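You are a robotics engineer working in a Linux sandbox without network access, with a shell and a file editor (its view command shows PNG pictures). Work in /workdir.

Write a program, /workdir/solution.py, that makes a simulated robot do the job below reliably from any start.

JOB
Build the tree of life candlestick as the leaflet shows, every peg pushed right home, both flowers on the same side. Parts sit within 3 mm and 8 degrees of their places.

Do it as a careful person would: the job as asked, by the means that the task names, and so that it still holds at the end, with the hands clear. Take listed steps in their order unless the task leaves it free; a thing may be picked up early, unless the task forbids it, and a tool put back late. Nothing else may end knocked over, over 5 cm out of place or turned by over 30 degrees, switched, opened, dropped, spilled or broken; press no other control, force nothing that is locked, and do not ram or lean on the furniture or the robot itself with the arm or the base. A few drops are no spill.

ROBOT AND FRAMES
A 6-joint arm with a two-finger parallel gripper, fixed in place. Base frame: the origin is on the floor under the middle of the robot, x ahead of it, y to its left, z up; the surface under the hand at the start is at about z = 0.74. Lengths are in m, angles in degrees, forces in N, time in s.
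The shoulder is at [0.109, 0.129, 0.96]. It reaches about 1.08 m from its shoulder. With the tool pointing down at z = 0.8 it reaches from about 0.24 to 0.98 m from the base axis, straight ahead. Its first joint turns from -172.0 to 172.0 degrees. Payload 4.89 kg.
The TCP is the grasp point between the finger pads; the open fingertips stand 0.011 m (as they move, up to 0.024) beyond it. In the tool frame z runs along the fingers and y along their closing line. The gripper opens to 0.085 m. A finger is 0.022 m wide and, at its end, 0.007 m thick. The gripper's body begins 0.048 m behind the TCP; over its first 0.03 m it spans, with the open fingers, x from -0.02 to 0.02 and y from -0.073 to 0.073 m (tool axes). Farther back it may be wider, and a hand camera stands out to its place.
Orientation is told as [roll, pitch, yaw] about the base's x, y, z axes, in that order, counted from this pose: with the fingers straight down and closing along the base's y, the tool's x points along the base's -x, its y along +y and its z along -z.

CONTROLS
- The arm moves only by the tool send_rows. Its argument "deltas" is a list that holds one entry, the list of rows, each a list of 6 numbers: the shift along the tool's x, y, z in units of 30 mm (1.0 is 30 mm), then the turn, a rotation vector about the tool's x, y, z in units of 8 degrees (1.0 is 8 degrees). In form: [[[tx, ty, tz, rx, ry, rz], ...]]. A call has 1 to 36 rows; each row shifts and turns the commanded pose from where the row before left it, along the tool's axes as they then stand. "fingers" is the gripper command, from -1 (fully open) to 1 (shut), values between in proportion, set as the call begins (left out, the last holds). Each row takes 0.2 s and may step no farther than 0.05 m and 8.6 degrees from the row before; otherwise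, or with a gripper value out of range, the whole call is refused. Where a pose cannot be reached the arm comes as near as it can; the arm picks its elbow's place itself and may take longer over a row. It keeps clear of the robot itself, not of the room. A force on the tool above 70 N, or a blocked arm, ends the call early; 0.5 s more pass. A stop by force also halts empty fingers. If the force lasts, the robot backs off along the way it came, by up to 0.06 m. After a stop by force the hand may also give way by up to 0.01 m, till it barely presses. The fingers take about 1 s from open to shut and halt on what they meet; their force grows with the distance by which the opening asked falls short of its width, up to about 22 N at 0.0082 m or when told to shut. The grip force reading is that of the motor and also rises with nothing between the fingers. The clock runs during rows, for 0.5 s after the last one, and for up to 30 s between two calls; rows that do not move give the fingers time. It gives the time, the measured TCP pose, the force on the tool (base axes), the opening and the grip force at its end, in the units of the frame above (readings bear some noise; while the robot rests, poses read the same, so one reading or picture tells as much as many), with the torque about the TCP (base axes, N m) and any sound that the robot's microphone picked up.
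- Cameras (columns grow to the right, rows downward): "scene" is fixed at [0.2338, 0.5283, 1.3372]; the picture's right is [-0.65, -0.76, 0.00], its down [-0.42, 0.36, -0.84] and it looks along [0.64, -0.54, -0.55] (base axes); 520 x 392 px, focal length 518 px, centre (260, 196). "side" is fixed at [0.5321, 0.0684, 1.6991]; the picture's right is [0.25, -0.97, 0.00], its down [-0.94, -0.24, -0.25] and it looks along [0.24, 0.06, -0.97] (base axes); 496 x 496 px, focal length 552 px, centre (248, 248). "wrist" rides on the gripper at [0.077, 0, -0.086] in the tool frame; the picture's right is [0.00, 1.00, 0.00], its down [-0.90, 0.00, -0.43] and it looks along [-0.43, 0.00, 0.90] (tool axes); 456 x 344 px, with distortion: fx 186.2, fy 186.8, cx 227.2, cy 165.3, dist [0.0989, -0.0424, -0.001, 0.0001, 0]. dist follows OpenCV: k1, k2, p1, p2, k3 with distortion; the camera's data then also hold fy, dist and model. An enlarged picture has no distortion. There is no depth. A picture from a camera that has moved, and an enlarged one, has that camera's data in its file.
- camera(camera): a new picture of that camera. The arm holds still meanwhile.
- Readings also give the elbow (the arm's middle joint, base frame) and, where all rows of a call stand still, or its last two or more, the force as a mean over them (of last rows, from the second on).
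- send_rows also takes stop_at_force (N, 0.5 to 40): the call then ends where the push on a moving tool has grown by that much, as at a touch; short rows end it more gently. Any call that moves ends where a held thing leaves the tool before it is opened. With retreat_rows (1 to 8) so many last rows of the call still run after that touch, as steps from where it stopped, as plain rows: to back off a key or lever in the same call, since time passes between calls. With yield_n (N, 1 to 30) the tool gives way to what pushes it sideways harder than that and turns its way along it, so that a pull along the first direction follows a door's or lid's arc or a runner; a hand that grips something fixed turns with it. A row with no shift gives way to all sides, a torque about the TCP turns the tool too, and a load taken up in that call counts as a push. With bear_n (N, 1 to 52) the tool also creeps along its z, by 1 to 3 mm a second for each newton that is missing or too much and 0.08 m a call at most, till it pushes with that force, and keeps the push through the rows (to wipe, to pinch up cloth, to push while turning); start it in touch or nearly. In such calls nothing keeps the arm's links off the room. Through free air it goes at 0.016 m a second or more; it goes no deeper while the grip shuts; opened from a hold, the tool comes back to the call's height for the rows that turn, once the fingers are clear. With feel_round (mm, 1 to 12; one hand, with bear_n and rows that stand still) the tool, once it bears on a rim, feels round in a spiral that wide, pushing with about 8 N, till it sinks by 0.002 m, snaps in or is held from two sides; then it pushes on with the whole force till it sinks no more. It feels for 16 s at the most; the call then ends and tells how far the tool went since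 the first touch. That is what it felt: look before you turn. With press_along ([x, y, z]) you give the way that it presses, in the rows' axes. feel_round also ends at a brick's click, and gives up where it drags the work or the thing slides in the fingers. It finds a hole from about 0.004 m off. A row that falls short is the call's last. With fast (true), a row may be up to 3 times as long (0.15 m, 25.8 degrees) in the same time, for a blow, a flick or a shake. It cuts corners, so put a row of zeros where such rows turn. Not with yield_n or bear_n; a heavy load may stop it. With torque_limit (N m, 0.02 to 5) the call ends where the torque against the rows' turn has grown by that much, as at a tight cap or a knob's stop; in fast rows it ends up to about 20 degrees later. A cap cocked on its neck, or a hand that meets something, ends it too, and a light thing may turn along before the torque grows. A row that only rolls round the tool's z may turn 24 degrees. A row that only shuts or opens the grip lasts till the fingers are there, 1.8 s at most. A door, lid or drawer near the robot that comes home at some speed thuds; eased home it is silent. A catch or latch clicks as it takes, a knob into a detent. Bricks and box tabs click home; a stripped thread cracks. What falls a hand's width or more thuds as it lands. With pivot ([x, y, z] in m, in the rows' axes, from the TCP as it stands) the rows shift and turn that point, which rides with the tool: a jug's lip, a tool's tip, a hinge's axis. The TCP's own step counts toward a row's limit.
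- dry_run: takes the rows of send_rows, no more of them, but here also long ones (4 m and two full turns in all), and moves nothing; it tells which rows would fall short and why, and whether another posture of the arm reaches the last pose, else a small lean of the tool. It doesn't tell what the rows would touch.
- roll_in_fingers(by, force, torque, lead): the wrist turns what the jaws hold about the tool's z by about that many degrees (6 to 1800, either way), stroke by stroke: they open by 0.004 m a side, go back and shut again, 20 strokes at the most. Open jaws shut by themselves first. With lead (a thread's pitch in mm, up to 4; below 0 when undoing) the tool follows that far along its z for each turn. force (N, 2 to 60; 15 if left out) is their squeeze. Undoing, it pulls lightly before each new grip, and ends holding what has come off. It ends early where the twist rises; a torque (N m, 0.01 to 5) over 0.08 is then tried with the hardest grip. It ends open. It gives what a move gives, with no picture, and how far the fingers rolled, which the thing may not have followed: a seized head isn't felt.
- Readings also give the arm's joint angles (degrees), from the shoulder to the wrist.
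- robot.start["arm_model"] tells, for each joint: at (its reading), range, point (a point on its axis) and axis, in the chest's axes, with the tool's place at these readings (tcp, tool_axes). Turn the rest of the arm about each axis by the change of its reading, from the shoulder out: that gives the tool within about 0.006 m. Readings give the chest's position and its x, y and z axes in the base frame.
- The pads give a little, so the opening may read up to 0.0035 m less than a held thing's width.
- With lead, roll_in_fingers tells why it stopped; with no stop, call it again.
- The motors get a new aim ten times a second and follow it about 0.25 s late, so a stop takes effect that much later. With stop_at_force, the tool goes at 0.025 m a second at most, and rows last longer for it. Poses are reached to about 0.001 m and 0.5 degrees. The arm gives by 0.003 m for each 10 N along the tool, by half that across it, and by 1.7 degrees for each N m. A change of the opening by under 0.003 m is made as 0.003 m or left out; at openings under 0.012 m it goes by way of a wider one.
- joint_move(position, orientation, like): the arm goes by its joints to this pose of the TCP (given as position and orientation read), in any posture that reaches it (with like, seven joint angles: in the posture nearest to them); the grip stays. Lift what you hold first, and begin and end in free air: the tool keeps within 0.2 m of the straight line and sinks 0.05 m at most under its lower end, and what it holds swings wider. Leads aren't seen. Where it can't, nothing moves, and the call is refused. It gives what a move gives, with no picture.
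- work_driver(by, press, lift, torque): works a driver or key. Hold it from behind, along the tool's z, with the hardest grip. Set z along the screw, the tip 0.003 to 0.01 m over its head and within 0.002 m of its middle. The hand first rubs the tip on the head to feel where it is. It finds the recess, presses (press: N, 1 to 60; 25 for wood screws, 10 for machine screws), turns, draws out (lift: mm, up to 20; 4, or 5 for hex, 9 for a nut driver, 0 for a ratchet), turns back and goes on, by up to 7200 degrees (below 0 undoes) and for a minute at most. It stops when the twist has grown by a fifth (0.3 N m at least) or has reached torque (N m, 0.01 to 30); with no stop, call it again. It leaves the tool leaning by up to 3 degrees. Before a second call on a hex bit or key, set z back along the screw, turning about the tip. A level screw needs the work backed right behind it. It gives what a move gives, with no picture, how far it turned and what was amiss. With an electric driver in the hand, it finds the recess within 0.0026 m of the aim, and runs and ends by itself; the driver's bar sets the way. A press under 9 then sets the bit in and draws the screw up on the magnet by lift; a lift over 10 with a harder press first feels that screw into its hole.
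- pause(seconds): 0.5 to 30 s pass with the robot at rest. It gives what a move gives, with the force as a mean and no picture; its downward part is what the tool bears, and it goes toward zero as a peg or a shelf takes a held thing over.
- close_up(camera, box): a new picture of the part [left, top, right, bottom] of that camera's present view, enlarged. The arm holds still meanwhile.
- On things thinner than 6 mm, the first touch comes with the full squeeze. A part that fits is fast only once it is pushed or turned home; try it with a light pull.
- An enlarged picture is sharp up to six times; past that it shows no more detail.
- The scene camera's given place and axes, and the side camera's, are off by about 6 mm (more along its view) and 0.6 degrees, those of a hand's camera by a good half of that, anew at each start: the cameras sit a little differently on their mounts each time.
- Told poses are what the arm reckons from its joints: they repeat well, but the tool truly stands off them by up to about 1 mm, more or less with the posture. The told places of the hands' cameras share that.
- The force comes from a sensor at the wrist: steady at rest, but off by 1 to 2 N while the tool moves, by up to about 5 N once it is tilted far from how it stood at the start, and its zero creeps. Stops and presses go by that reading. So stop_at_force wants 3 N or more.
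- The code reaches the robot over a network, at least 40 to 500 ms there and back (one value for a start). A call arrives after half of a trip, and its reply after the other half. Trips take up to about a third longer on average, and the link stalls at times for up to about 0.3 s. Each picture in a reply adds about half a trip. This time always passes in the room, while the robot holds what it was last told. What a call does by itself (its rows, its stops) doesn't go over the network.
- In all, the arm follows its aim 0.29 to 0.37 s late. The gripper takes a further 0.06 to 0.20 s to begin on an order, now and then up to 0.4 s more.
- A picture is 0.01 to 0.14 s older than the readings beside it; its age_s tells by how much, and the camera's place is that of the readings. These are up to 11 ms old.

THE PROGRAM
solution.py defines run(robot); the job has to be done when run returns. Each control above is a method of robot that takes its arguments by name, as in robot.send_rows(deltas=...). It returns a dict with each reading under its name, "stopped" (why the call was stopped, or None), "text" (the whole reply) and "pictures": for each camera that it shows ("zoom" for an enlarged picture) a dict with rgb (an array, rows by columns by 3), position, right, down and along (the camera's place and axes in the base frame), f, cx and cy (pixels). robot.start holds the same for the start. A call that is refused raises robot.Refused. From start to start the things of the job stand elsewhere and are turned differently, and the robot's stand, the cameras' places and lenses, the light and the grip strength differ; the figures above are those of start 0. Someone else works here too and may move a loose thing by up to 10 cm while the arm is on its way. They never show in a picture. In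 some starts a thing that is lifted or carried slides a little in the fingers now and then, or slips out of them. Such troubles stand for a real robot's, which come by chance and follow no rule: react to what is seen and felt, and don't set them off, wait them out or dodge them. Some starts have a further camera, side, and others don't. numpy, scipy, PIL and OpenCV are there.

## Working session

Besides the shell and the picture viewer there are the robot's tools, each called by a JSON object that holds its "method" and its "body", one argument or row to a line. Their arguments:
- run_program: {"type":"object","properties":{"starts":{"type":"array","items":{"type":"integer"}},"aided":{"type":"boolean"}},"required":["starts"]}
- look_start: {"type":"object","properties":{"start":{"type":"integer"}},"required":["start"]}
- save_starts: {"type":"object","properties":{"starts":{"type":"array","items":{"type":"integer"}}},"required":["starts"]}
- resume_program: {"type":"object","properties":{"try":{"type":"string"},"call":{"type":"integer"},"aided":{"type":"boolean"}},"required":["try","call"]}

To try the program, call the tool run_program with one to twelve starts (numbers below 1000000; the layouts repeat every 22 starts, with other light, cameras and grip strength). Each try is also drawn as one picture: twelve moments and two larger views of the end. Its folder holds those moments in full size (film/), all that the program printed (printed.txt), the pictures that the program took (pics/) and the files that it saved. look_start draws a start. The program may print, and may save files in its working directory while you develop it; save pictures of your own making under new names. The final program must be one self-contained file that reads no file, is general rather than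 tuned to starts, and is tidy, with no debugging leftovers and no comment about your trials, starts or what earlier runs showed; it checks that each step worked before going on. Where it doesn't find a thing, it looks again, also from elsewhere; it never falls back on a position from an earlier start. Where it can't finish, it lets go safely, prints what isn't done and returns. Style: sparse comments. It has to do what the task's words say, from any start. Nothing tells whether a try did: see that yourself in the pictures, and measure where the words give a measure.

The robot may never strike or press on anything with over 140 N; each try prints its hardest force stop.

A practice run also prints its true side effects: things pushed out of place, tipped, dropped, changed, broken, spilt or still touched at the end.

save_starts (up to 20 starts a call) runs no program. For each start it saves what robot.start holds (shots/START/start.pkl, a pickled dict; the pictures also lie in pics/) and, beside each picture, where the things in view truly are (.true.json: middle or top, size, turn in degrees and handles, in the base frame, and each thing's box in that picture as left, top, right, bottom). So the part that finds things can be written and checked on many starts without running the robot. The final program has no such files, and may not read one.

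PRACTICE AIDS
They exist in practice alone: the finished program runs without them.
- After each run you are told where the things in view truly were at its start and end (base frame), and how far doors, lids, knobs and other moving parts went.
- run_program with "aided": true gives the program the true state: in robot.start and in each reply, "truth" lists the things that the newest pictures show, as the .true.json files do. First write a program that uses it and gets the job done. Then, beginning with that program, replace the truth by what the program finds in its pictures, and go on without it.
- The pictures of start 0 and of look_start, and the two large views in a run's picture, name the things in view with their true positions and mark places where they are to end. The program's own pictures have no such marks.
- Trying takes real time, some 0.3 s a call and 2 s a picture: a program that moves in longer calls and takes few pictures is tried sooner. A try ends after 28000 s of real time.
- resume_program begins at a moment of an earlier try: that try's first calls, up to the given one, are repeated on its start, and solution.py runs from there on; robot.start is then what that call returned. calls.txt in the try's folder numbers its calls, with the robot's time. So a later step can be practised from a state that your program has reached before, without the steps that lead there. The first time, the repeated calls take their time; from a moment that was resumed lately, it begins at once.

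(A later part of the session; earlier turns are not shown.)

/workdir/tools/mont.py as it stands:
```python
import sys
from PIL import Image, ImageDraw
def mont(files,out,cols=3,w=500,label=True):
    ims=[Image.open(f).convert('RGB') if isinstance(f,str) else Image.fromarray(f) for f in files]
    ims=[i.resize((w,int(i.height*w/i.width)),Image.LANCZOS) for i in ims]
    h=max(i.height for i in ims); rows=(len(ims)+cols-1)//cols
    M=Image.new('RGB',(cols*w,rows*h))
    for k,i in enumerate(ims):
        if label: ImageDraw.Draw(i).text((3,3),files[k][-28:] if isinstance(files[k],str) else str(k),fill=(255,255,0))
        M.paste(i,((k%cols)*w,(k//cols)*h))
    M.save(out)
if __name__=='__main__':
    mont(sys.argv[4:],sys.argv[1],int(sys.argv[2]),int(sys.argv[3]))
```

View /workdir/view/side.png

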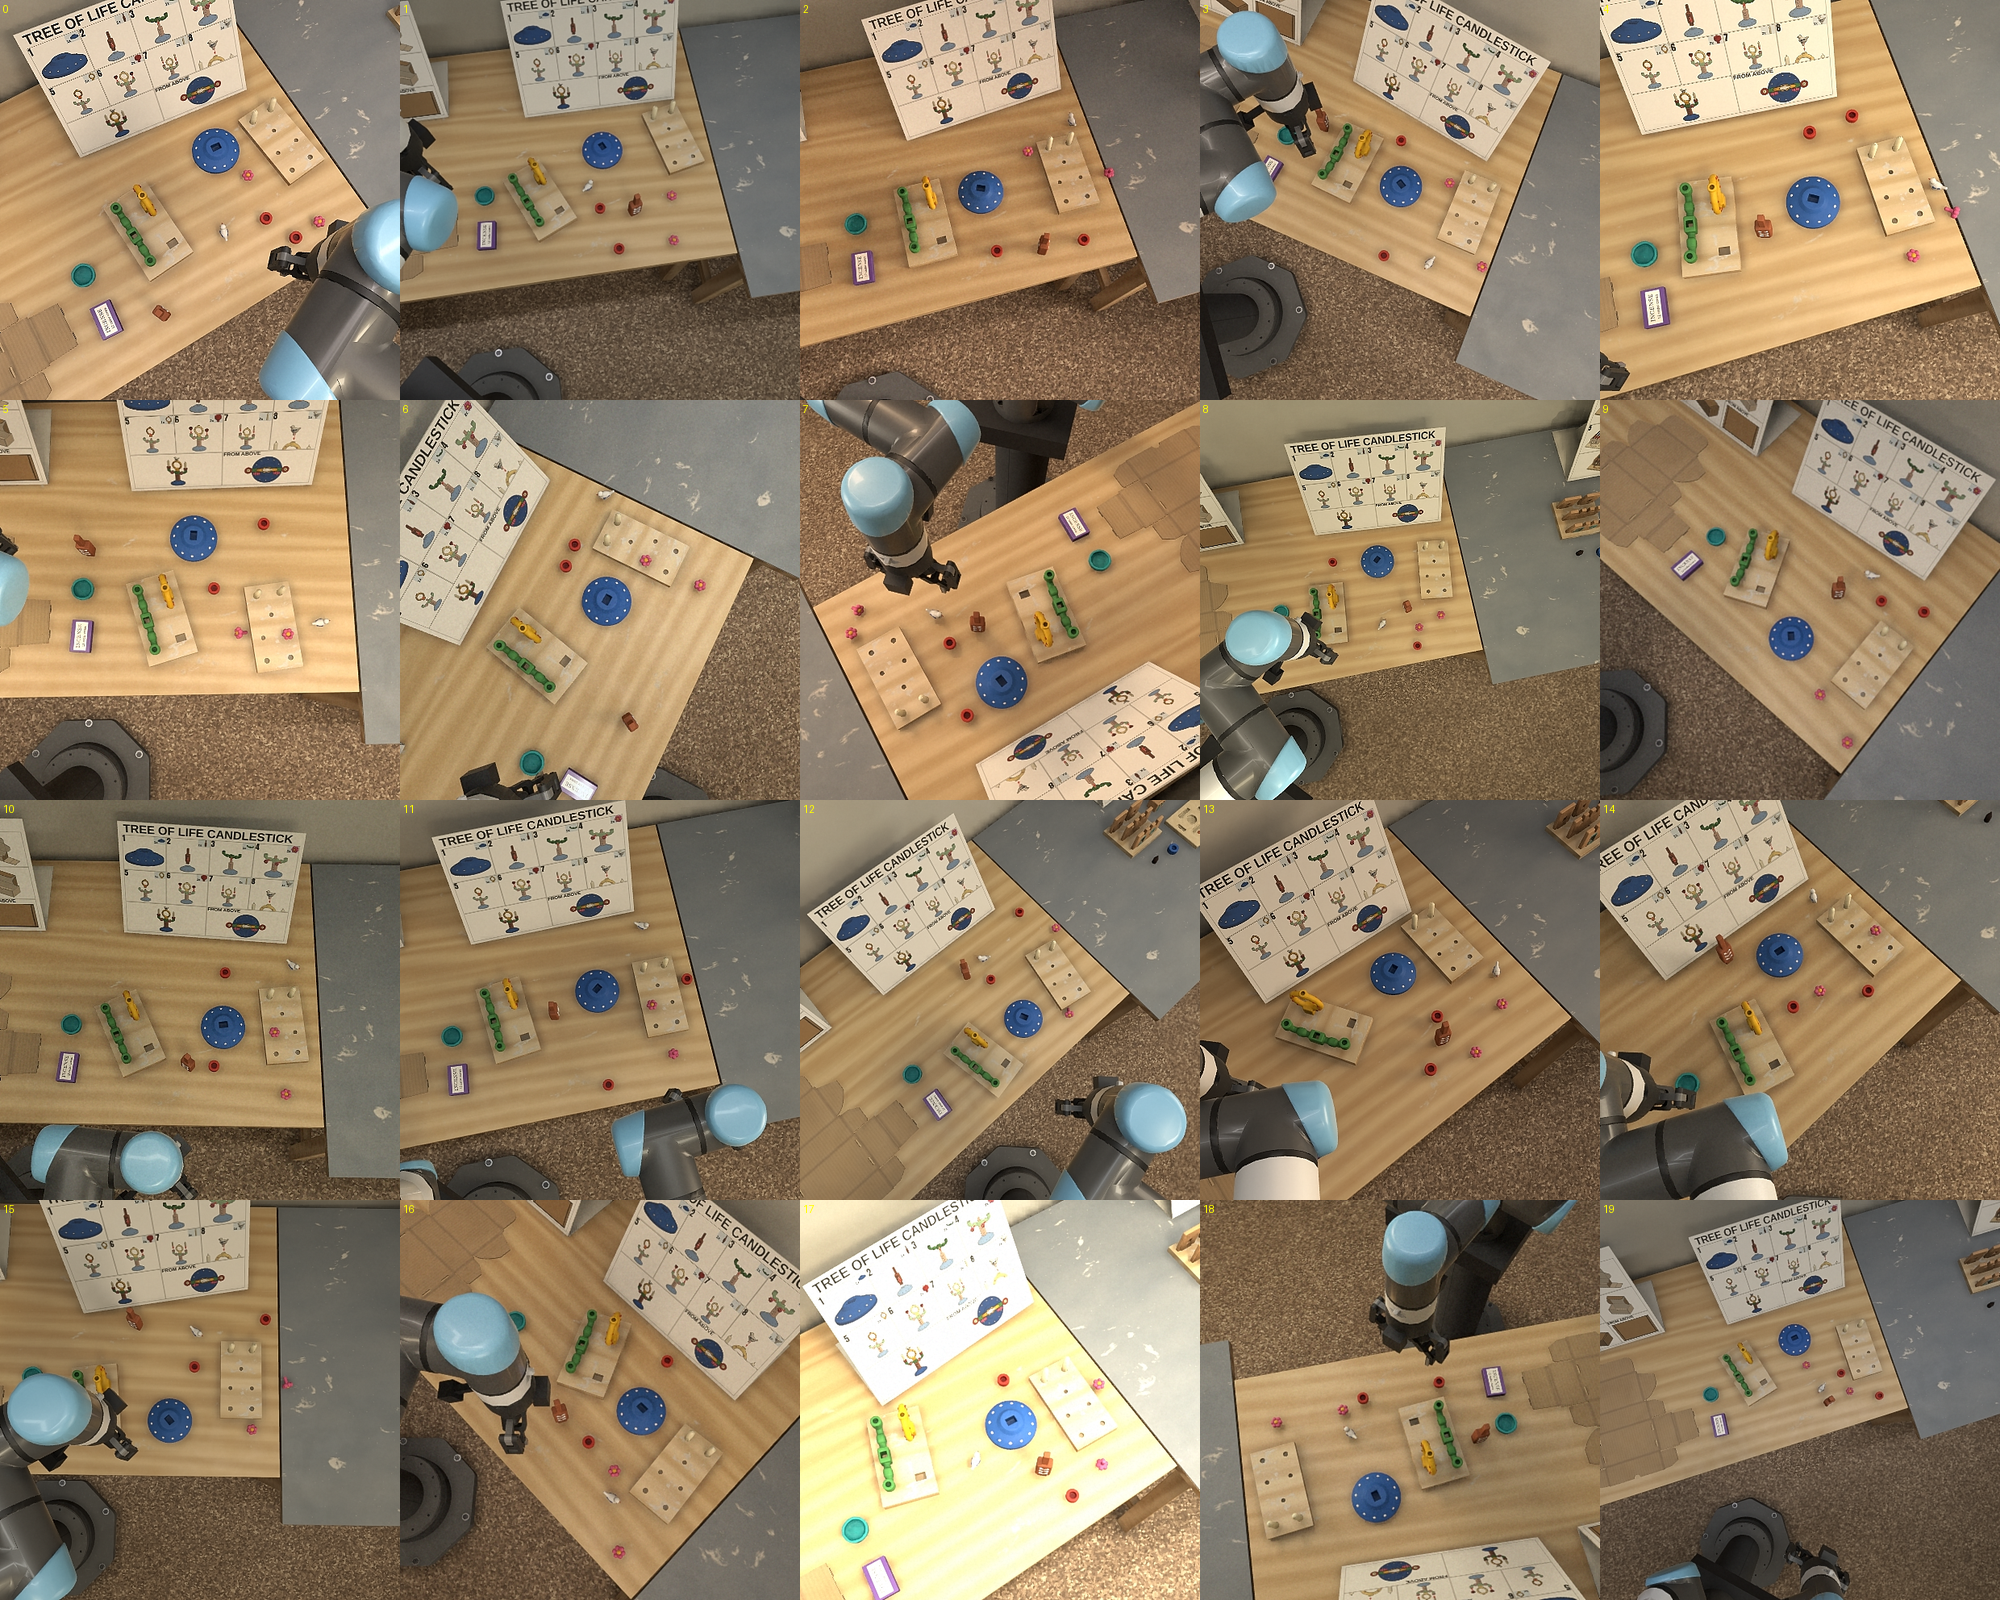

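View /workdir/view/scene.png

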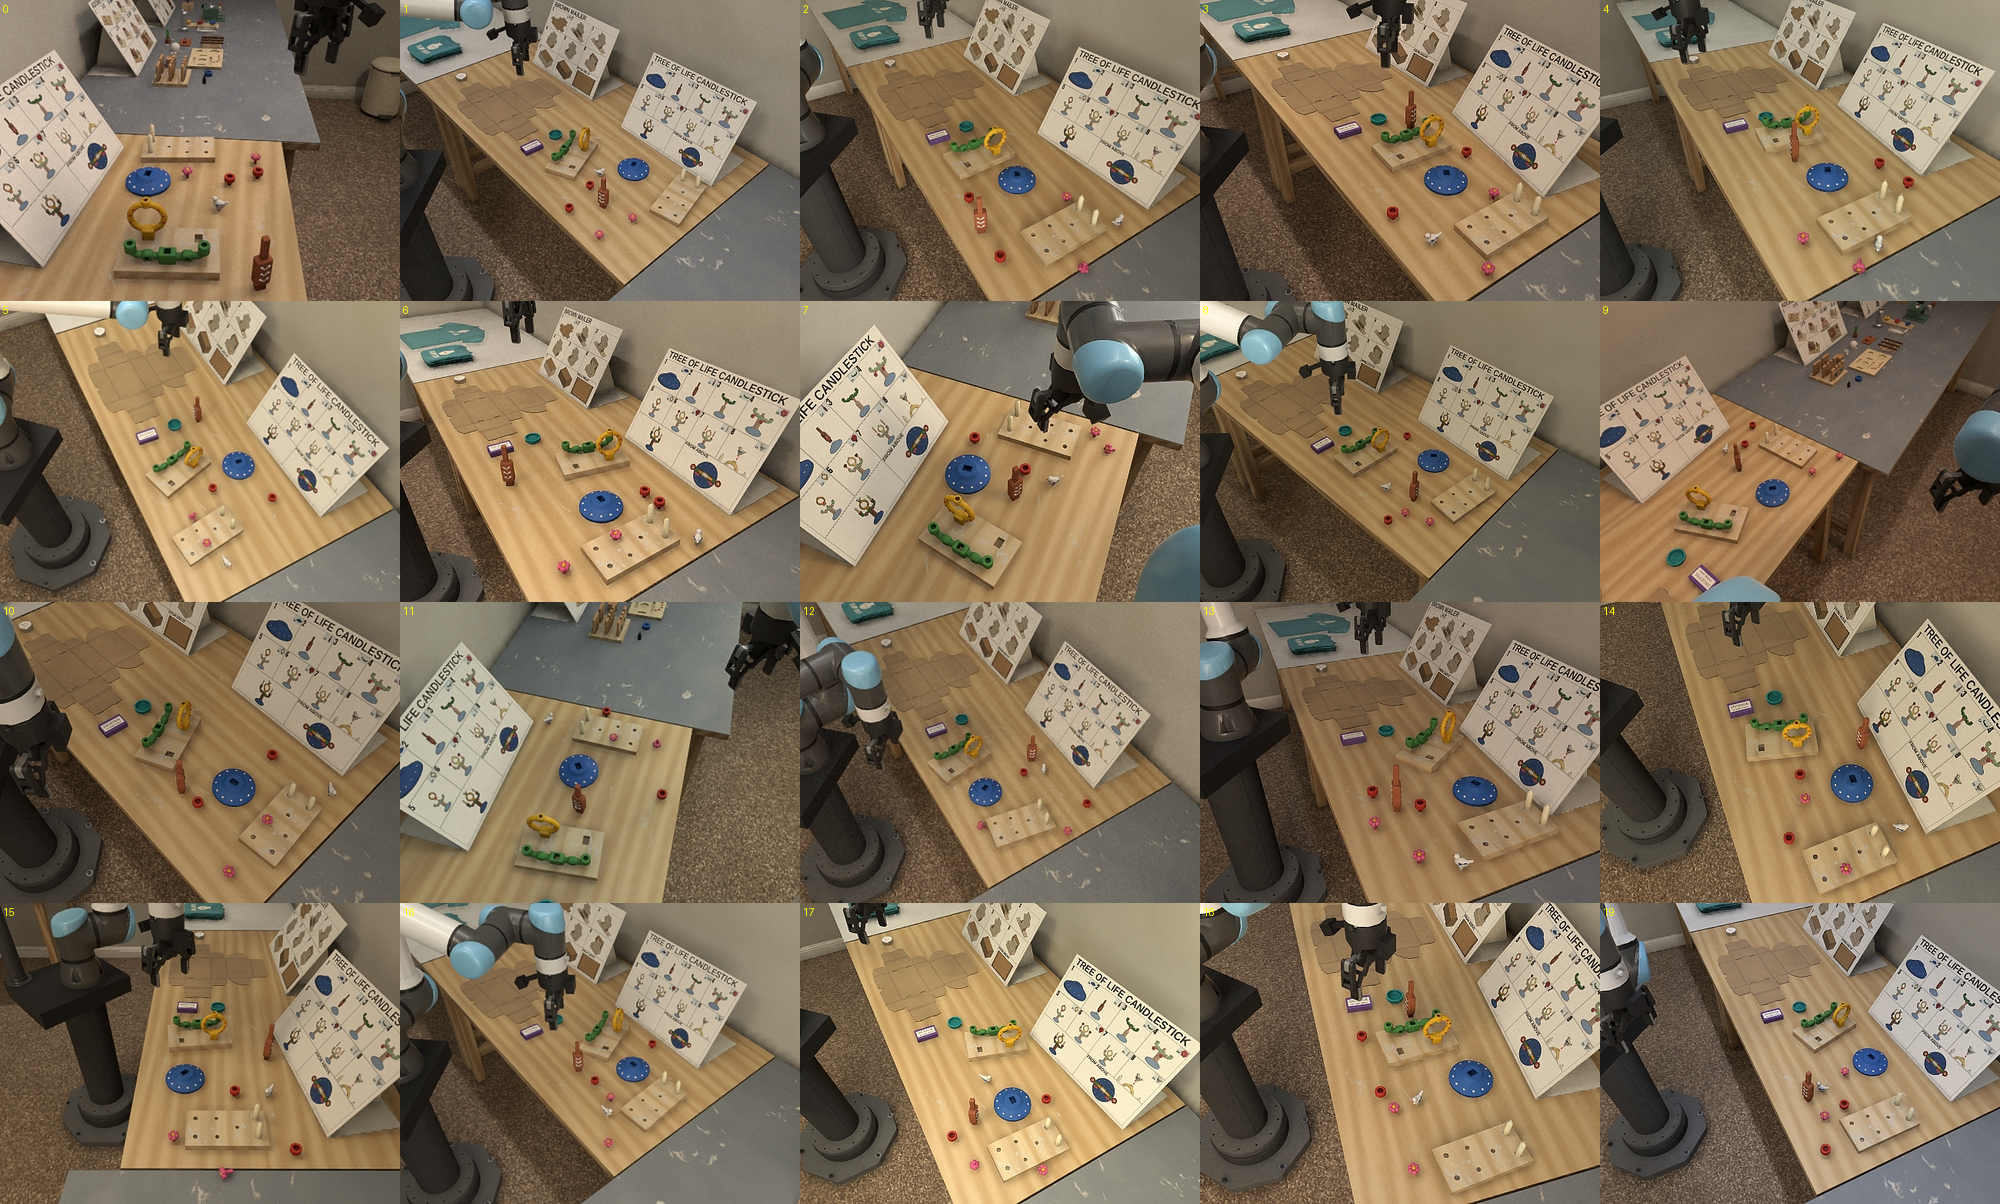

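```bash
cd /workdir; python3 - <<'E'
import json,pickle,numpy as np
for s in range(20):
    T={}
    for c in ['side','scene','wrist']:
        for t in json.load(open(f'shots/{s}/pics/000_{c}.true.json'))['things']:
            T[(t['name'],tuple(t['centre']))]=t
    out=[]
    for (n,c),t in sorted(T.items()):
        out.append(f"{n.split()[-1][:5]}({c[0]:.2f},{c[1]:.2f},{t['foot_top_z'][0]:.3f},{t['yaw']:.0f}{'' if t['tilt']==0 else ' T%d'%t['tilt']})")
    print(s,len(out),' '.join(out))
    if s<3: print({n:t['size'] for (n,c),t in T.items()})
E
python3 - <<'E'
import json,collections
S=collections.defaultdict(set)
for s in range(20):
    for t in json.load(open(f'/workdir/shots/{s}/pics/000_side.true.json'))['things']:
        S[t['name']].add(tuple(t['size']))
print(dict(S))
E
```

```text
0 12 candl(0.98,0.06,0.749,-40) candl(1.02,0.03,0.749,-40) socke(0.74,-0.09,0.740,-97) socke(0.77,-0.01,0.740,61) foot(0.90,0.13,0.740,-50) bird(0.71,0.07,0.740,-152) bough(0.66,0.25,0.762,49) flowe(0.79,-0.13,0.740,58) flowe(0.85,0.04,0.740,-134) trunk(0.52,0.15,0.740,68) wreat(0.73,0.24,0.762,49) block(0.68,0.23,0.740,-41)
{'candlestick foot': [0.108, 0.108, 0.03], 'clay trunk': [0.03, 0.02, 0.124], 'clay bough': [0.154, 0.022, 0.044], 'clay wreath': [0.076, 0.022, 0.095], 'clay bird': [0.039, 0.016, 0.037], 'candle socket': [0.026, 0.026, 0.027], 'candle': [0.013, 0.013, 0.062], 'clay flower': [0.026, 0.026, 0.028], 'pegged painting block': [0.11, 0.19, 0.032]}Traceback (most recent call last):
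  File "<stdin>", line 9, in <module>
KeyError: 'foot_top_z'
Traceback (most recent call last):
  File "<stdin>", line 5, in <module>
KeyError: 'size'
```

```bash
cd /workdir; python3 - <<'E'
import json,pickle,numpy as np,collections
S=collections.defaultdict(set)
for s in range(20):
    T={}
    for c in ['side','scene','wrist']:
        for t in json.load(open(f'shots/{s}/pics/000_{c}.true.json'))['things']:
            if 'centre' not in t or 'foot_top_z' not in t:
                S['odd'].add(str({k:v for k,v in t.items() if k!='box'})[:200] if s<3 else t['name']); continue
            T[(t['name'],tuple(t['centre']))]=t
            S[t['name']].add(tuple(t['size']))
    out=[]
    for (n,c),t in sorted(T.items()):
        out.append(f"{n.split()[-1][:5]}({c[0]:.2f},{c[1]:.2f},{t['foot_top_z'][0]:.3f},{t['yaw']:.0f}{'' if t['tilt']==0 else ' T%d'%t['tilt']})")
    print(s,len(out),' '.join(out))
print(dict(S))
E
```

```text
0 12 candl(0.98,0.06,0.749,-40) candl(1.02,0.03,0.749,-40) socke(0.74,-0.09,0.740,-97) socke(0.77,-0.01,0.740,61) foot(0.90,0.13,0.740,-50) bird(0.71,0.07,0.740,-152) bough(0.66,0.25,0.762,49) flowe(0.79,-0.13,0.740,58) flowe(0.85,0.04,0.740,-134) trunk(0.52,0.15,0.740,68) wreat(0.73,0.24,0.762,49) block(0.68,0.23,0.740,-41)
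1 13 candl(0.96,0.08,0.749,-33) candl(1.00,0.05,0.749,-33) socke(0.61,-0.06,0.740,75) socke(0.66,0.04,0.740,-144) foot(0.80,0.14,0.740,-110) dish(0.52,0.30,0.740,-45) bird(0.69,0.10,0.740,178) bough(0.56,0.19,0.762,69) flowe(0.70,-0.15,0.740,54) flowe(0.80,-0.09,0.740,-89) trunk(0.71,-0.03,0.740,-30) wreat(0.63,0.21,0.762,69) packe(0.44,0.22,0.740,41)
2 13 candl(0.91,-0.07,0.749,-45) candl(0.95,-0.10,0.749,-45) socke(0.62,-0.09,0.740,11) socke(0.74,-0.24,0.740,151) foot(0.73,0.02,0.740,-69) dish(0.52,0.23,0.740,-45) bird(1.00,-0.08,0.740,-131) bough(0.58,0.11,0.762,46) flowe(0.87,-0.03,0.740,169) flowe(0.93,-0.22,0.740,145 T180) trunk(0.68,-0.17,0.740,20) wreat(0.65,0.10,0.762,46) packe(0.44,0.15,0.740,41)
3 14 candl(0.87,0.04,0.749,-45) candl(0.91,0.00,0.749,-45) socke(0.60,-0.05,0.740,167) socke(0.75,0.21,0.740,28) foot(0.71,0.10,0.740,106) dish(0.48,0.33,0.740,-45) bird(0.70,-0.11,0.740,28) bough(0.58,0.23,0.762,42) flowe(0.81,-0.16,0.740,-108) flowe(0.82,0.06,0.740,-141) trunk(0.58,0.32,0.740,60) wreat(0.65,0.21,0.762,42) packe(0.41,0.26,0.740,41) block(0.60,0.20,0.740,-48)
4 12 candl(0.94,0.04,0.749,-45) candl(0.98,0.00,0.749,-45) socke(0.93,0.17,0.740,114) socke(1.00,0.12,0.740,-98) foot(0.80,0.10,0.740,-76) bird(0.95,-0.10,0.740,-93) bough(0.64,0.28,0.762,37) flowe(0.80,-0.12,0.740,-138) flowe(0.92,-0.15,0.737,-176 T90) trunk(0.70,0.15,0.740,119) wreat(0.71,0.26,0.762,37) packe(0.48,0.26,0.740,41)
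5 12 candl(0.77,0.01,0.749,-38) candl(0.81,-0.02,0.749,-38) socke(0.72,0.09,0.740,-21) socke(0.91,0.11,0.740,107) foot(0.77,0.20,0.740,-140) dish(0.52,0.30,0.740,-45) bird(0.83,-0.13,0.740,145) bough(0.57,0.14,0.762,61) flowe(0.69,-0.03,0.729,-136 T64) flowe(0.76,-0.10,0.749,-38) trunk(0.59,0.35,0.740,-52) wreat(0.64,0.15,0.762,61)
6 14 candl(0.87,-0.10,0.749,-45) candl(0.91,-0.14,0.749,-45) socke(0.85,0.00,0.740,-171) socke(0.89,-0.03,0.740,-25) foot(0.75,-0.06,0.740,-48) dish(0.48,0.19,0.740,-45) bird(0.98,-0.13,0.740,-96) bough(0.67,0.14,0.762,33) flowe(0.72,-0.26,0.740,-147) flowe(0.81,-0.17,0.749,-45) trunk(0.50,-0.03,0.740,-164) wreat(0.74,0.12,0.762,33) packe(0.41,0.12,0.740,41) block(0.69,0.12,0.740,-57)
7 14 candl(0.80,-0.03,0.749,-45) candl(0.84,-0.07,0.749,-45) socke(0.68,-0.01,0.740,-133) socke(0.81,0.06,0.740,151) foot(0.73,0.11,0.740,53) bird(0.62,-0.06,0.740,-98) bough(0.55,0.19,0.762,34) flowe(0.65,-0.23,0.729,161 T64) flowe(0.71,-0.22,0.740,144) trunk(0.63,0.04,0.740,-80) wreat(0.61,0.17,0.762,34) block(0.77,-0.10,0.740,-45) packe(0.34,0.19,0.740,41) block(0.56,0.17,0.740,-56)
8 14 candl(0.98,-0.07,0.749,-52) candl(1.01,-0.11,0.749,-52) socke(0.71,-0.22,0.740,66) socke(0.78,0.15,0.740,-10) foot(0.86,0.03,0.740,-4) dish(0.55,0.19,0.740,-45) bird(0.70,-0.10,0.740,179) bough(0.61,0.09,0.762,40) flowe(0.76,-0.20,0.740,145) flowe(0.83,-0.23,0.740,-112) trunk(0.79,-0.13,0.740,59) wreat(0.68,0.07,0.762,40) packe(0.48,0.12,0.740,41) block(0.63,0.07,0.740,-50)
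9 11 candl(0.94,0.11,0.749,-45) candl(0.98,0.07,0.749,-45) socke(0.95,0.19,0.740,-154) socke(1.05,0.16,0.740,-40) foot(0.73,0.12,0.740,-90) bird(0.94,0.26,0.740,-21) bough(0.63,0.32,0.762,68) flowe(0.78,-0.02,0.740,-80) flowe(0.83,-0.13,0.740,88) trunk(0.85,0.22,0.740,-180) wreat(0.70,0.34,0.762,68)
10 13 candl(0.88,-0.10,0.749,-40) candl(0.92,-0.13,0.749,-40) socke(0.66,-0.12,0.740,-7) socke(0.84,0.02,0.740,132) foot(0.74,-0.07,0.740,-38) bird(0.98,-0.08,0.740,97) bough(0.54,0.09,0.762,70) flowe(0.73,-0.29,0.740,170) flowe(0.82,-0.17,0.749,-40) trunk(0.61,-0.08,0.740,99) wreat(0.61,0.11,0.762,70) packe(0.41,0.12,0.740,41) block(0.57,0.08,0.740,-20)
11 12 candl(0.84,0.01,0.749,-45) candl(0.88,-0.03,0.749,-45) socke(0.56,-0.08,0.740,-120) socke(0.88,-0.10,0.740,63) foot(0.73,0.07,0.740,173) bird(0.93,0.07,0.740,111) bough(0.53,0.23,0.762,52) flowe(0.71,-0.17,0.740,158 T180) flowe(0.77,-0.06,0.749,-45) trunk(0.63,0.12,0.740,-144) wreat(0.60,0.23,0.762,52) block(0.81,-0.06,0.740,-45)
12 14 candl(0.83,0.01,0.749,-55) candl(0.86,-0.03,0.749,-55) socke(0.76,0.14,0.740,144) socke(0.97,0.07,0.740,162) foot(0.65,0.04,0.740,71) bird(0.82,0.16,0.740,-80) bough(0.51,0.16,0.762,55) flowe(0.68,-0.09,0.729,-143 T64) flowe(0.93,-0.04,0.740,132) trunk(0.77,0.21,0.740,-161) wreat(0.58,0.17,0.762,55) block(0.79,-0.05,0.740,-55) packe(0.41,0.26,0.740,41) block(0.53,0.15,0.740,-35)
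13 13 candl(0.89,0.01,0.749,-44) candl(0.92,-0.02,0.749,-44) socke(0.54,-0.06,0.740,180) socke(0.66,-0.06,0.740,-3) foot(0.76,0.05,0.740,159) dish(0.45,0.23,0.740,-45) bird(0.79,-0.19,0.740,2) bough(0.57,0.19,0.762,79) flowe(0.59,-0.15,0.740,43) flowe(0.71,-0.20,0.740,108) trunk(0.61,-0.08,0.740,117) wreat(0.64,0.22,0.762,79) packe(0.37,0.15,0.740,41)
14 13 candl(0.91,0.01,0.749,-45) candl(0.95,-0.03,0.749,-45) socke(0.69,0.08,0.740,15) socke(0.74,-0.08,0.740,-98) foot(0.82,0.12,0.740,126) dish(0.52,0.30,0.740,-45) bird(0.96,0.05,0.740,-162) bough(0.58,0.20,0.762,30) flowe(0.73,0.03,0.740,-78) flowe(0.88,-0.10,0.749,-45) trunk(0.81,0.24,0.740,-44) wreat(0.65,0.17,0.762,30) packe(0.44,0.22,0.740,41)
15 15 candl(0.87,-0.03,0.749,-45) candl(0.91,-0.07,0.749,-45) socke(0.78,0.00,0.740,-9) socke(0.99,-0.04,0.740,75) foot(0.65,-0.05,0.740,86) dish(0.48,0.26,0.740,-45) bird(0.84,0.06,0.740,96) bough(0.53,0.12,0.762,51) flowe(0.77,-0.20,0.740,-90) flowe(0.92,-0.18,0.734,153 T90) trunk(0.75,0.18,0.740,109) wreat(0.60,0.12,0.762,51) block(0.84,-0.10,0.740,-45) packe(0.41,0.19,0.740,41) block(0.55,0.10,0.740,-39)
16 15 candl(0.87,0.06,0.749,-40) candl(0.91,0.02,0.749,-40) socke(0.66,0.04,0.740,-53) socke(0.83,0.23,0.740,-131) foot(0.77,0.12,0.740,133) dish(0.48,0.33,0.740,-45) bird(0.70,-0.07,0.740,148) bough(0.64,0.26,0.762,70) flowe(0.71,-0.02,0.740,-54) flowe(0.72,-0.17,0.740,-12) trunk(0.60,0.10,0.740,18) wreat(0.71,0.28,0.762,70) block(0.84,-0.02,0.740,-40) packe(0.41,0.26,0.740,41) block(0.67,0.25,0.740,-20)
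17 12 candl(0.94,-0.03,0.749,-48) candl(0.97,-0.07,0.749,-48) socke(0.70,-0.13,0.740,-10) socke(0.92,0.05,0.740,-142) foot(0.83,0.01,0.740,-50) bird(0.73,0.07,0.740,175) bough(0.70,0.24,0.762,28) flowe(0.78,-0.18,0.740,54 T180) flowe(0.95,-0.15,0.740,121) trunk(0.74,-0.07,0.740,94) wreat(0.76,0.21,0.762,28) packe(0.48,0.19,0.740,41)
18 15 candl(0.91,0.07,0.749,-40) candl(0.95,0.03,0.749,-40) socke(0.48,0.15,0.740,-39) socke(0.61,0.03,0.740,-173) foot(0.78,0.18,0.740,-121) dish(0.48,0.33,0.740,-45) bird(0.70,0.05,0.740,81) bough(0.59,0.23,0.762,49) flowe(0.66,0.00,0.740,52) flowe(0.77,-0.10,0.740,-172) trunk(0.55,0.30,0.740,136) wreat(0.66,0.23,0.762,49) block(0.88,-0.01,0.740,-40) packe(0.41,0.26,0.740,41) block(0.61,0.22,0.740,-41)
19 11 candl(1.01,0.04,0.749,-45) candl(1.05,0.00,0.749,-45) socke(0.87,-0.16,0.740,19) socke(0.88,-0.01,0.740,-115) foot(0.91,0.18,0.740,143) bird(0.81,0.02,0.740,-7) bough(0.71,0.27,0.762,60) flowe(0.84,-0.07,0.740,-6) flowe(0.85,0.10,0.740,-82) trunk(0.78,-0.02,0.740,150) wreat(0.79,0.28,0.762,60)
{'candlestick foot': {(0.108, 0.108, 0.03)}, 'clay trunk': {(0.03, 0.02, 0.124)}, 'clay bough': {(0.154, 0.022, 0.044)}, 'clay wreath': {(0.076, 0.022, 0.095)}, 'clay bird': {(0.039, 0.016, 0.037)}, 'candle socket': {(0.026, 0.026, 0.027)}, 'candle': {(0.013, 0.013, 0.062)}, 'clay flower': {(0.026, 0.026, 0.028)}, 'pegged painting block': {(0.11, 0.19, 0.032)}, 'incense packet': {(0.07, 0.044, 0.018)}, 'clay ash dish': {(0.05, 0.048, 0.017)}, 'odd': {"{'name': 'brown mailer right outer wall', 'centre': [0.343, 0.301, 0.741], 'moves': 'turns', 'axis': [-0.71, -0.71, 0.0], 'pivot': [0.321, 0.323, 0.741], 'now': -0.0, 'shut_open': [90.0, 0.0]}", 'brown mailer right inner wall', "{'name': 'brown mailer right inner wall', 'centre': [0.392, 0.322, 0.741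], 'handles': [[0.408, 0.306, 0.741]], 'moves': 'turns', 'axis': [-0.71, -0.71, 0.0], 'pivot': [0.37, 0.344, 0.741], 'now': 0.0,", "{'name': 'brown mailer right wall top', 'centre': [0.368, 0.347, 0.741], 'moves': 'turns', 'axis': [-0.71, -0.71, 0.0], 'pivot': [0.365, 0.349, 0.741], 'now': 0.0, 'shut_open': [90.0, 0.0]}", 'brown mailer right lid wing', 'brown mailer right back ear', "{'name': 'brown mailer right wall top', 'centre': [0.368, 0.276, 0.741], 'moves': 'turns', 'axis': [-0.71, -0.71, 0.0], 'pivot': [0.365, 0.278, 0.741], 'now': 0.0, 'shut_open': [90.0, 0.0]}", 'brown mailer right front ear', 'brown mailer right outer wall', "{'name': 'brown mailer right inner wall', 'centre': [0.392, 0.252, 0.741], 'handles': [[0.408, 0.235, 0.741]], 'moves': 'turns', 'axis': [-0.71, -0.71, 0.0], 'pivot': [0.37, 0.274, 0.741], 'now': 0.0,", "{'name': 'brown mailer right outer wall', 'centre': [0.343, 0.371, 0.741], 'moves': 'turns', 'axis': [-0.71, -0.71, 0.0], 'pivot': [0.321, 0.394, 0.741], 'now': -0.0, 'shut_open': [90.0, 0.0]}", 'brown mailer right wall top'}, 'drilled painting block': {(0.1, 0.19, 0.018)}}
```

```bash
cd /workdir; cat > solution.py <<'E'
import numpy as np
def run(robot):
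    st=robot.start
    seen=set()
    for t in st['truth']:
        if t['name']=='clay flower' and t['tilt']>0:
            print(t)
            for c in ('side','scene'):
                p=st['pictures'][c]
                d=np.array(t['centre'])-p['position']
                z=d@p['along']; u=p['cx']+p['f']*(d@p['right'])/z; v=p['cy']+p['f']*(d@p['down'])/z
                try: robot.close_up(camera=c,box=[int(u-30),int(v-30),int(u+30),int(v+30)])
                except robot.Refused as e: print(e)
E
```

```text
(no output)
```

{"method": "run_program", "body": {
  "starts": [2,4,5,15],
  "aided": true
}}

```text
start 2: the program ran to its end; ended at 0 s after 2 calls; force stops 0; side effects: none; picture: runs/003_start2/film.png
truly, at the start (base frame, m): candlestick foot middle [0.731, 0.02, 0.755], turned -69.0 degrees; clay trunk middle [0.679, -0.172, 0.802], turned 20.0 degrees; clay bough middle [0.578, 0.112, 0.784], turned 46.0 degrees; clay wreath middle [0.649, 0.102, 0.809], turned 46.0 degrees; clay bird middle [1.004, -0.082, 0.758], turned -131.0 degrees; candle socket middle [0.744, -0.244, 0.753], turned 151.0 degrees; candle middle [0.909, -0.065, 0.78], turned -45.0 degrees; clay flower middle [0.874, -0.027, 0.754], turned 169.0 degrees; candle socket middle [0.622, -0.088, 0.753], turned 11.0 degrees; candle middle [0.946, -0.102, 0.78], turned -45.0 degrees; clay flower middle [0.93, -0.222, 0.754], turned 145.0 degrees; clay ash dish middle [0.516, 0.226, 0.748], turned -45.0 degrees; brown mailer right inner wall middle [0.392, 0.252, 0.741], turned to 0.0 degrees (shut 90.0, open 0.0); incense packet middle [0.442, 0.152, 0.749], turned 41.0 degrees; brown mailer right wall top middle [0.368, 0.276, 0.741], turned to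 0.0 degrees (shut 90.0, open 0.0); brown mailer right outer wall middle [0.343, 0.301, 0.741], turned to -0.0 degrees (shut 90.0, open 0.0)
truly, at the end (base frame, m): candlestick foot middle [0.731, 0.02, 0.755], turned -69.0 degrees; clay trunk middle [0.679, -0.172, 0.802], turned 20.0 degrees; clay bough middle [0.578, 0.112, 0.784], turned 46.0 degrees; clay wreath middle [0.649, 0.102, 0.809], turned 46.0 degrees; clay bird middle [1.004, -0.082, 0.758], turned -131.0 degrees; candle socket middle [0.744, -0.244, 0.753], turned 151.0 degrees; candle middle [0.909, -0.065, 0.78], turned -45.0 degrees; clay flower middle [0.874, -0.027, 0.754], turned 169.0 degrees; candle socket middle [0.622, -0.088, 0.753], turned 11.0 degrees; candle middle [0.946, -0.102, 0.78], turned -45.0 degrees; clay flower middle [0.93, -0.222, 0.754], turned 145.0 degrees; clay ash dish middle [0.516, 0.226, 0.748], turned -45.0 degrees; brown mailer right inner wall middle [0.392, 0.252, 0.741], turned to 0.0 degrees (shut 90.0, open 0.0); incense packet middle [0.442, 0.152, 0.749], turned 41.0 degrees; brown mailer right wall top middle [0.368, 0.276, 0.741], turned to 0.0 degrees (shut 90.0, open 0.0); brown mailer right outer wall middle [0.343, 0.301, 0.741], turned to -0.0 degrees (shut 90.0, open 0.0)
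truly, parts that move: brown mailer right inner wall turns from 90 (shut) to 0 (open) degrees: 0 at the start, 0 to 0 on the way, 0 at the end; brown mailer right wall top turns from 90 (shut) to 0 (open) degrees: 0 at the start, 0 to 0 on the way, 0 at the end; brown mailer right outer wall turns from 90 (shut) to 0 (open) degrees: -0 at the start, -0 to -0 on the way, -0 at the end
{'name': 'clay flower', 'centre': [0.93, -0.222, 0.754], 'size': [0.026, 0.026, 0.028], 'yaw': 145.0, 'tilt': 180, 'foot_top_z': [0.74, 0.768]}

start 4: the program ran to its end; ended at 1 s after 2 calls; force stops 0; side effects: none; picture: runs/003_start4/film.png
truly, at the start (base frame, m): candlestick foot middle [0.803, 0.099, 0.755], turned -76.0 degrees; clay trunk middle [0.7, 0.149, 0.802], turned 119.0 degrees; clay bough middle [0.64, 0.278, 0.784], turned 37.0 degrees; clay wreath middle [0.709, 0.256, 0.809], turned 37.0 degrees; clay bird middle [0.948, -0.102, 0.758], turned -93.0 degrees; candle socket middle [1.003, 0.115, 0.753], turned -98.0 degrees; candle middle [0.945, 0.041, 0.78], turned -45.0 degrees; clay flower middle [0.796, -0.121, 0.754], turned -138.0 degrees; candle socket middle [0.927, 0.175, 0.753], turned 114.0 degrees; candle middle [0.981, 0.004, 0.78], turned -45.0 degrees; clay flower middle [0.916, -0.15, 0.753], turned -176.0 degrees; incense packet middle [0.477, 0.258, 0.749], turned 41.0 degrees; brown mailer right inner wall middle [0.427, 0.358, 0.741], turned to 0.0 degrees (shut 90.0, open 0.0); brown mailer right front ear middle [0.311, 0.355, 0.741], turned to -0.0 degrees (shut 90.0, open 0.0); brown mailer right wall top middle [0.403, 0.382, 0.741], turned to 0.0 degrees (shut 90.0, open 0.0); brown mailer right outer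 wall middle [0.378, 0.407, 0.741], turned to -0.0 degrees (shut 90.0, open 0.0)
truly, at the end (base frame, m): candlestick foot middle [0.803, 0.099, 0.755], turned -76.0 degrees; clay trunk middle [0.7, 0.149, 0.802], turned 119.0 degrees; clay bough middle [0.64, 0.278, 0.784], turned 37.0 degrees; clay wreath middle [0.709, 0.256, 0.809], turned 37.0 degrees; clay bird middle [0.948, -0.102, 0.758], turned -93.0 degrees; candle socket middle [1.003, 0.115, 0.753], turned -98.0 degrees; candle middle [0.945, 0.041, 0.78], turned -45.0 degrees; clay flower middle [0.796, -0.121, 0.754], turned -138.0 degrees; candle socket middle [0.927, 0.175, 0.753], turned 114.0 degrees; candle middle [0.981, 0.004, 0.78], turned -45.0 degrees; clay flower middle [0.916, -0.15, 0.753], turned -176.0 degrees; incense packet middle [0.477, 0.258, 0.749], turned 41.0 degrees; brown mailer right inner wall middle [0.427, 0.358, 0.741], turned to 0.0 degrees (shut 90.0, open 0.0); brown mailer right front ear middle [0.311, 0.355, 0.741], turned to -0.0 degrees (shut 90.0, open 0.0); brown mailer right wall top middle [0.403, 0.382, 0.741], turned to 0.0 degrees (shut 90.0, open 0.0); brown mailer right outer wall middle [0.378, 0.407, 0.741], turned to -0.0 degrees (shut 90.0, open 0.0)
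truly, parts that move: brown mailer right inner wall turns from 90 (shut) to 0 (open) degrees: 0 at the start, 0 to 0 on the way, 0 at the end; brown mailer right front ear turns from 90 (shut) to 0 (open) degrees: -0 at the start, -0 to -0 on the way, -0 at the end; brown mailer right wall top turns from 90 (shut) to 0 (open) degrees: 0 at the start, 0 to 0 on the way, 0 at the end; brown mailer right outer wall turns from 90 (shut) to 0 (open) degrees: -0 at the start, -0 to -0 on the way, -0 at the end
{'name': 'clay flower', 'centre': [0.916, -0.15, 0.753], 'size': [0.026, 0.026, 0.028], 'yaw': -176.0, 'tilt': 90, 'foot_top_z': [0.737, 0.768]}

start 5: the program ran to its end; ended at 0 s after 2 calls; force stops 0; side effects: none; picture: runs/003_start5/film.png
truly, at the start (base frame, m): candlestick foot middle [0.774, 0.203, 0.755], turned -140.0 degrees; clay trunk middle [0.586, 0.348, 0.802], turned -52.0 degrees; clay bough middle [0.567, 0.139, 0.784], turned 61.0 degrees; clay wreath middle [0.638, 0.148, 0.809], turned 61.0 degrees; clay bird middle [0.826, -0.132, 0.758], turned 145.0 degrees; candle socket middle [0.905, 0.109, 0.753], turned 107.0 degrees; candle middle [0.773, 0.008, 0.78], turned -38.0 degrees; clay flower middle [0.692, -0.025, 0.749], turned -136.0 degrees; candle socket middle [0.72, 0.087, 0.753], turned -21.0 degrees; candle middle [0.814, -0.024, 0.78], turned -38.0 degrees; clay flower middle [0.757, -0.098, 0.763], turned -38.0 degrees; clay ash dish middle [0.516, 0.297, 0.748], turned -45.0 degrees; brown mailer right back ear middle [0.394, 0.439, 0.741], turned to 0.0 degrees (shut 90.0, open 0.0); brown mailer right inner wall middle [0.392, 0.322, 0.741], turned to 0.0 degrees (shut 90.0, open 0.0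); brown mailer right wall top middle [0.368, 0.347, 0.741], turned to 0.0 degrees (shut 90.0, open 0.0); brown mailer right lid wing middle [0.449, 0.505, 0.741], turned to 0.0 degrees (shut 90.0, open 0.0)
truly, at the end (base frame, m): candlestick foot middle [0.774, 0.203, 0.755], turned -140.0 degrees; clay trunk middle [0.586, 0.348, 0.802], turned -52.0 degrees; clay bough middle [0.567, 0.139, 0.784], turned 61.0 degrees; clay wreath middle [0.638, 0.148, 0.809], turned 61.0 degrees; clay bird middle [0.826, -0.132, 0.758], turned 145.0 degrees; candle socket middle [0.905, 0.109, 0.753], turned 107.0 degrees; candle middle [0.773, 0.008, 0.78], turned -38.0 degrees; clay flower middle [0.692, -0.025, 0.749], turned -136.0 degrees; candle socket middle [0.72, 0.087, 0.753], turned -21.0 degrees; candle middle [0.814, -0.024, 0.78], turned -38.0 degrees; clay flower middle [0.757, -0.098, 0.763], turned -38.0 degrees; clay ash dish middle [0.516, 0.297, 0.748], turned -45.0 degrees; brown mailer right back ear middle [0.394, 0.439, 0.741], turned to 0.0 degrees (shut 90.0, open 0.0); brown mailer right inner wall middle [0.392, 0.322, 0.741], turned to 0.0 degrees (shut 90.0, open 0.0); brown mailer right wall top middle [0.368, 0.347, 0.741], turned to 0.0 degrees (shut 90.0, open 0.0); brown mailer right lid wing middle [0.449, 0.505, 0.741], turned to 0.0 degrees (shut 90.0, open 0.0)
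truly, parts that move: brown mailer right back ear turns from 90 (shut) to 0 (open) degrees: 0 at the start, 0 to 0 on the way, 0 at the end; brown mailer right inner wall turns from 90 (shut) to 0 (open) degrees: 0 at the start, 0 to 0 on the way, 0 at the end; brown mailer right wall top turns from 90 (shut) to 0 (open) degrees: 0 at the start, 0 to 0 on the way, 0 at the end; brown mailer right lid wing turns from 90 (shut) to 0 (open) degrees: 0 at the start, 0 to 0 on the way, 0 at the end
{'name': 'clay flower', 'centre': [0.692, -0.025, 0.749], 'size': [0.026, 0.026, 0.028], 'yaw': -136.0, 'tilt': 64, 'foot_top_z': [0.729, 0.77]}

start 15: the program ran to its end; ended at 1 s after 2 calls; force stops 0; side effects: none; picture: runs/003_start15/film.png
truly, at the start (base frame, m): candlestick foot middle [0.647, -0.05, 0.755], turned 86.0 degrees; clay trunk middle [0.753, 0.179, 0.802], turned 109.0 degrees; clay bough middle [0.525, 0.12, 0.784], turned 51.0 degrees; clay wreath middle [0.597, 0.117, 0.809], turned 51.0 degrees; clay bird middle [0.845, 0.061, 0.758], turned 96.0 degrees; candle socket middle [0.99, -0.035, 0.753], turned 75.0 degrees; candle middle [0.874, -0.03, 0.78], turned -45.0 degrees; clay flower middle [0.773, -0.203, 0.754], turned -90.0 degrees; candle socket middle [0.781, 0.002, 0.753], turned -9.0 degrees; candle middle [0.911, -0.066, 0.78], turned -45.0 degrees; clay flower middle [0.917, -0.181, 0.753], turned 153.0 degrees; pegged painting block middle [0.548, 0.102, 0.756], turned -39.0 degrees; incense packet middle [0.407, 0.187, 0.749], turned 41.0 degrees; clay ash dish middle [0.481, 0.262, 0.748], turned -45.0 degrees; drilled painting block middle [0.841, -0.099, 0.749], turned -45.0 degrees
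truly, at the end (base frame, m): candlestick foot middle [0.647, -0.05, 0.755], turned 86.0 degrees; clay trunk middle [0.753, 0.179, 0.802], turned 109.0 degrees; clay bough middle [0.525, 0.12, 0.784], turned 51.0 degrees; clay wreath middle [0.597, 0.117, 0.809], turned 51.0 degrees; clay bird middle [0.845, 0.061, 0.758], turned 96.0 degrees; candle socket middle [0.99, -0.035, 0.753], turned 75.0 degrees; candle middle [0.874, -0.03, 0.78], turned -45.0 degrees; clay flower middle [0.773, -0.203, 0.754], turned -90.0 degrees; candle socket middle [0.781, 0.002, 0.753], turned -9.0 degrees; candle middle [0.911, -0.066, 0.78], turned -45.0 degrees; clay flower middle [0.917, -0.181, 0.753], turned 153.0 degrees; pegged painting block middle [0.548, 0.102, 0.756], turned -39.0 degrees; incense packet middle [0.407, 0.187, 0.749], turned 41.0 degrees; clay ash dish middle [0.481, 0.262, 0.748], turned -45.0 degrees; drilled painting block middle [0.841, -0.099, 0.749], turned -45.0 degrees
{'name': 'clay flower', 'centre': [0.917, -0.181, 0.753], 'size': [0.026, 0.026, 0.028], 'yaw': 153.0, 'tilt': 90, 'foot_top_z': [0.734, 0.771]}
```

```bash
cd /workdir; python3 tools/mont.py view/a.png 4 400 runs/003_start{2,4,5,15}/pics/*zoom.png
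```

```text
(no output)
```

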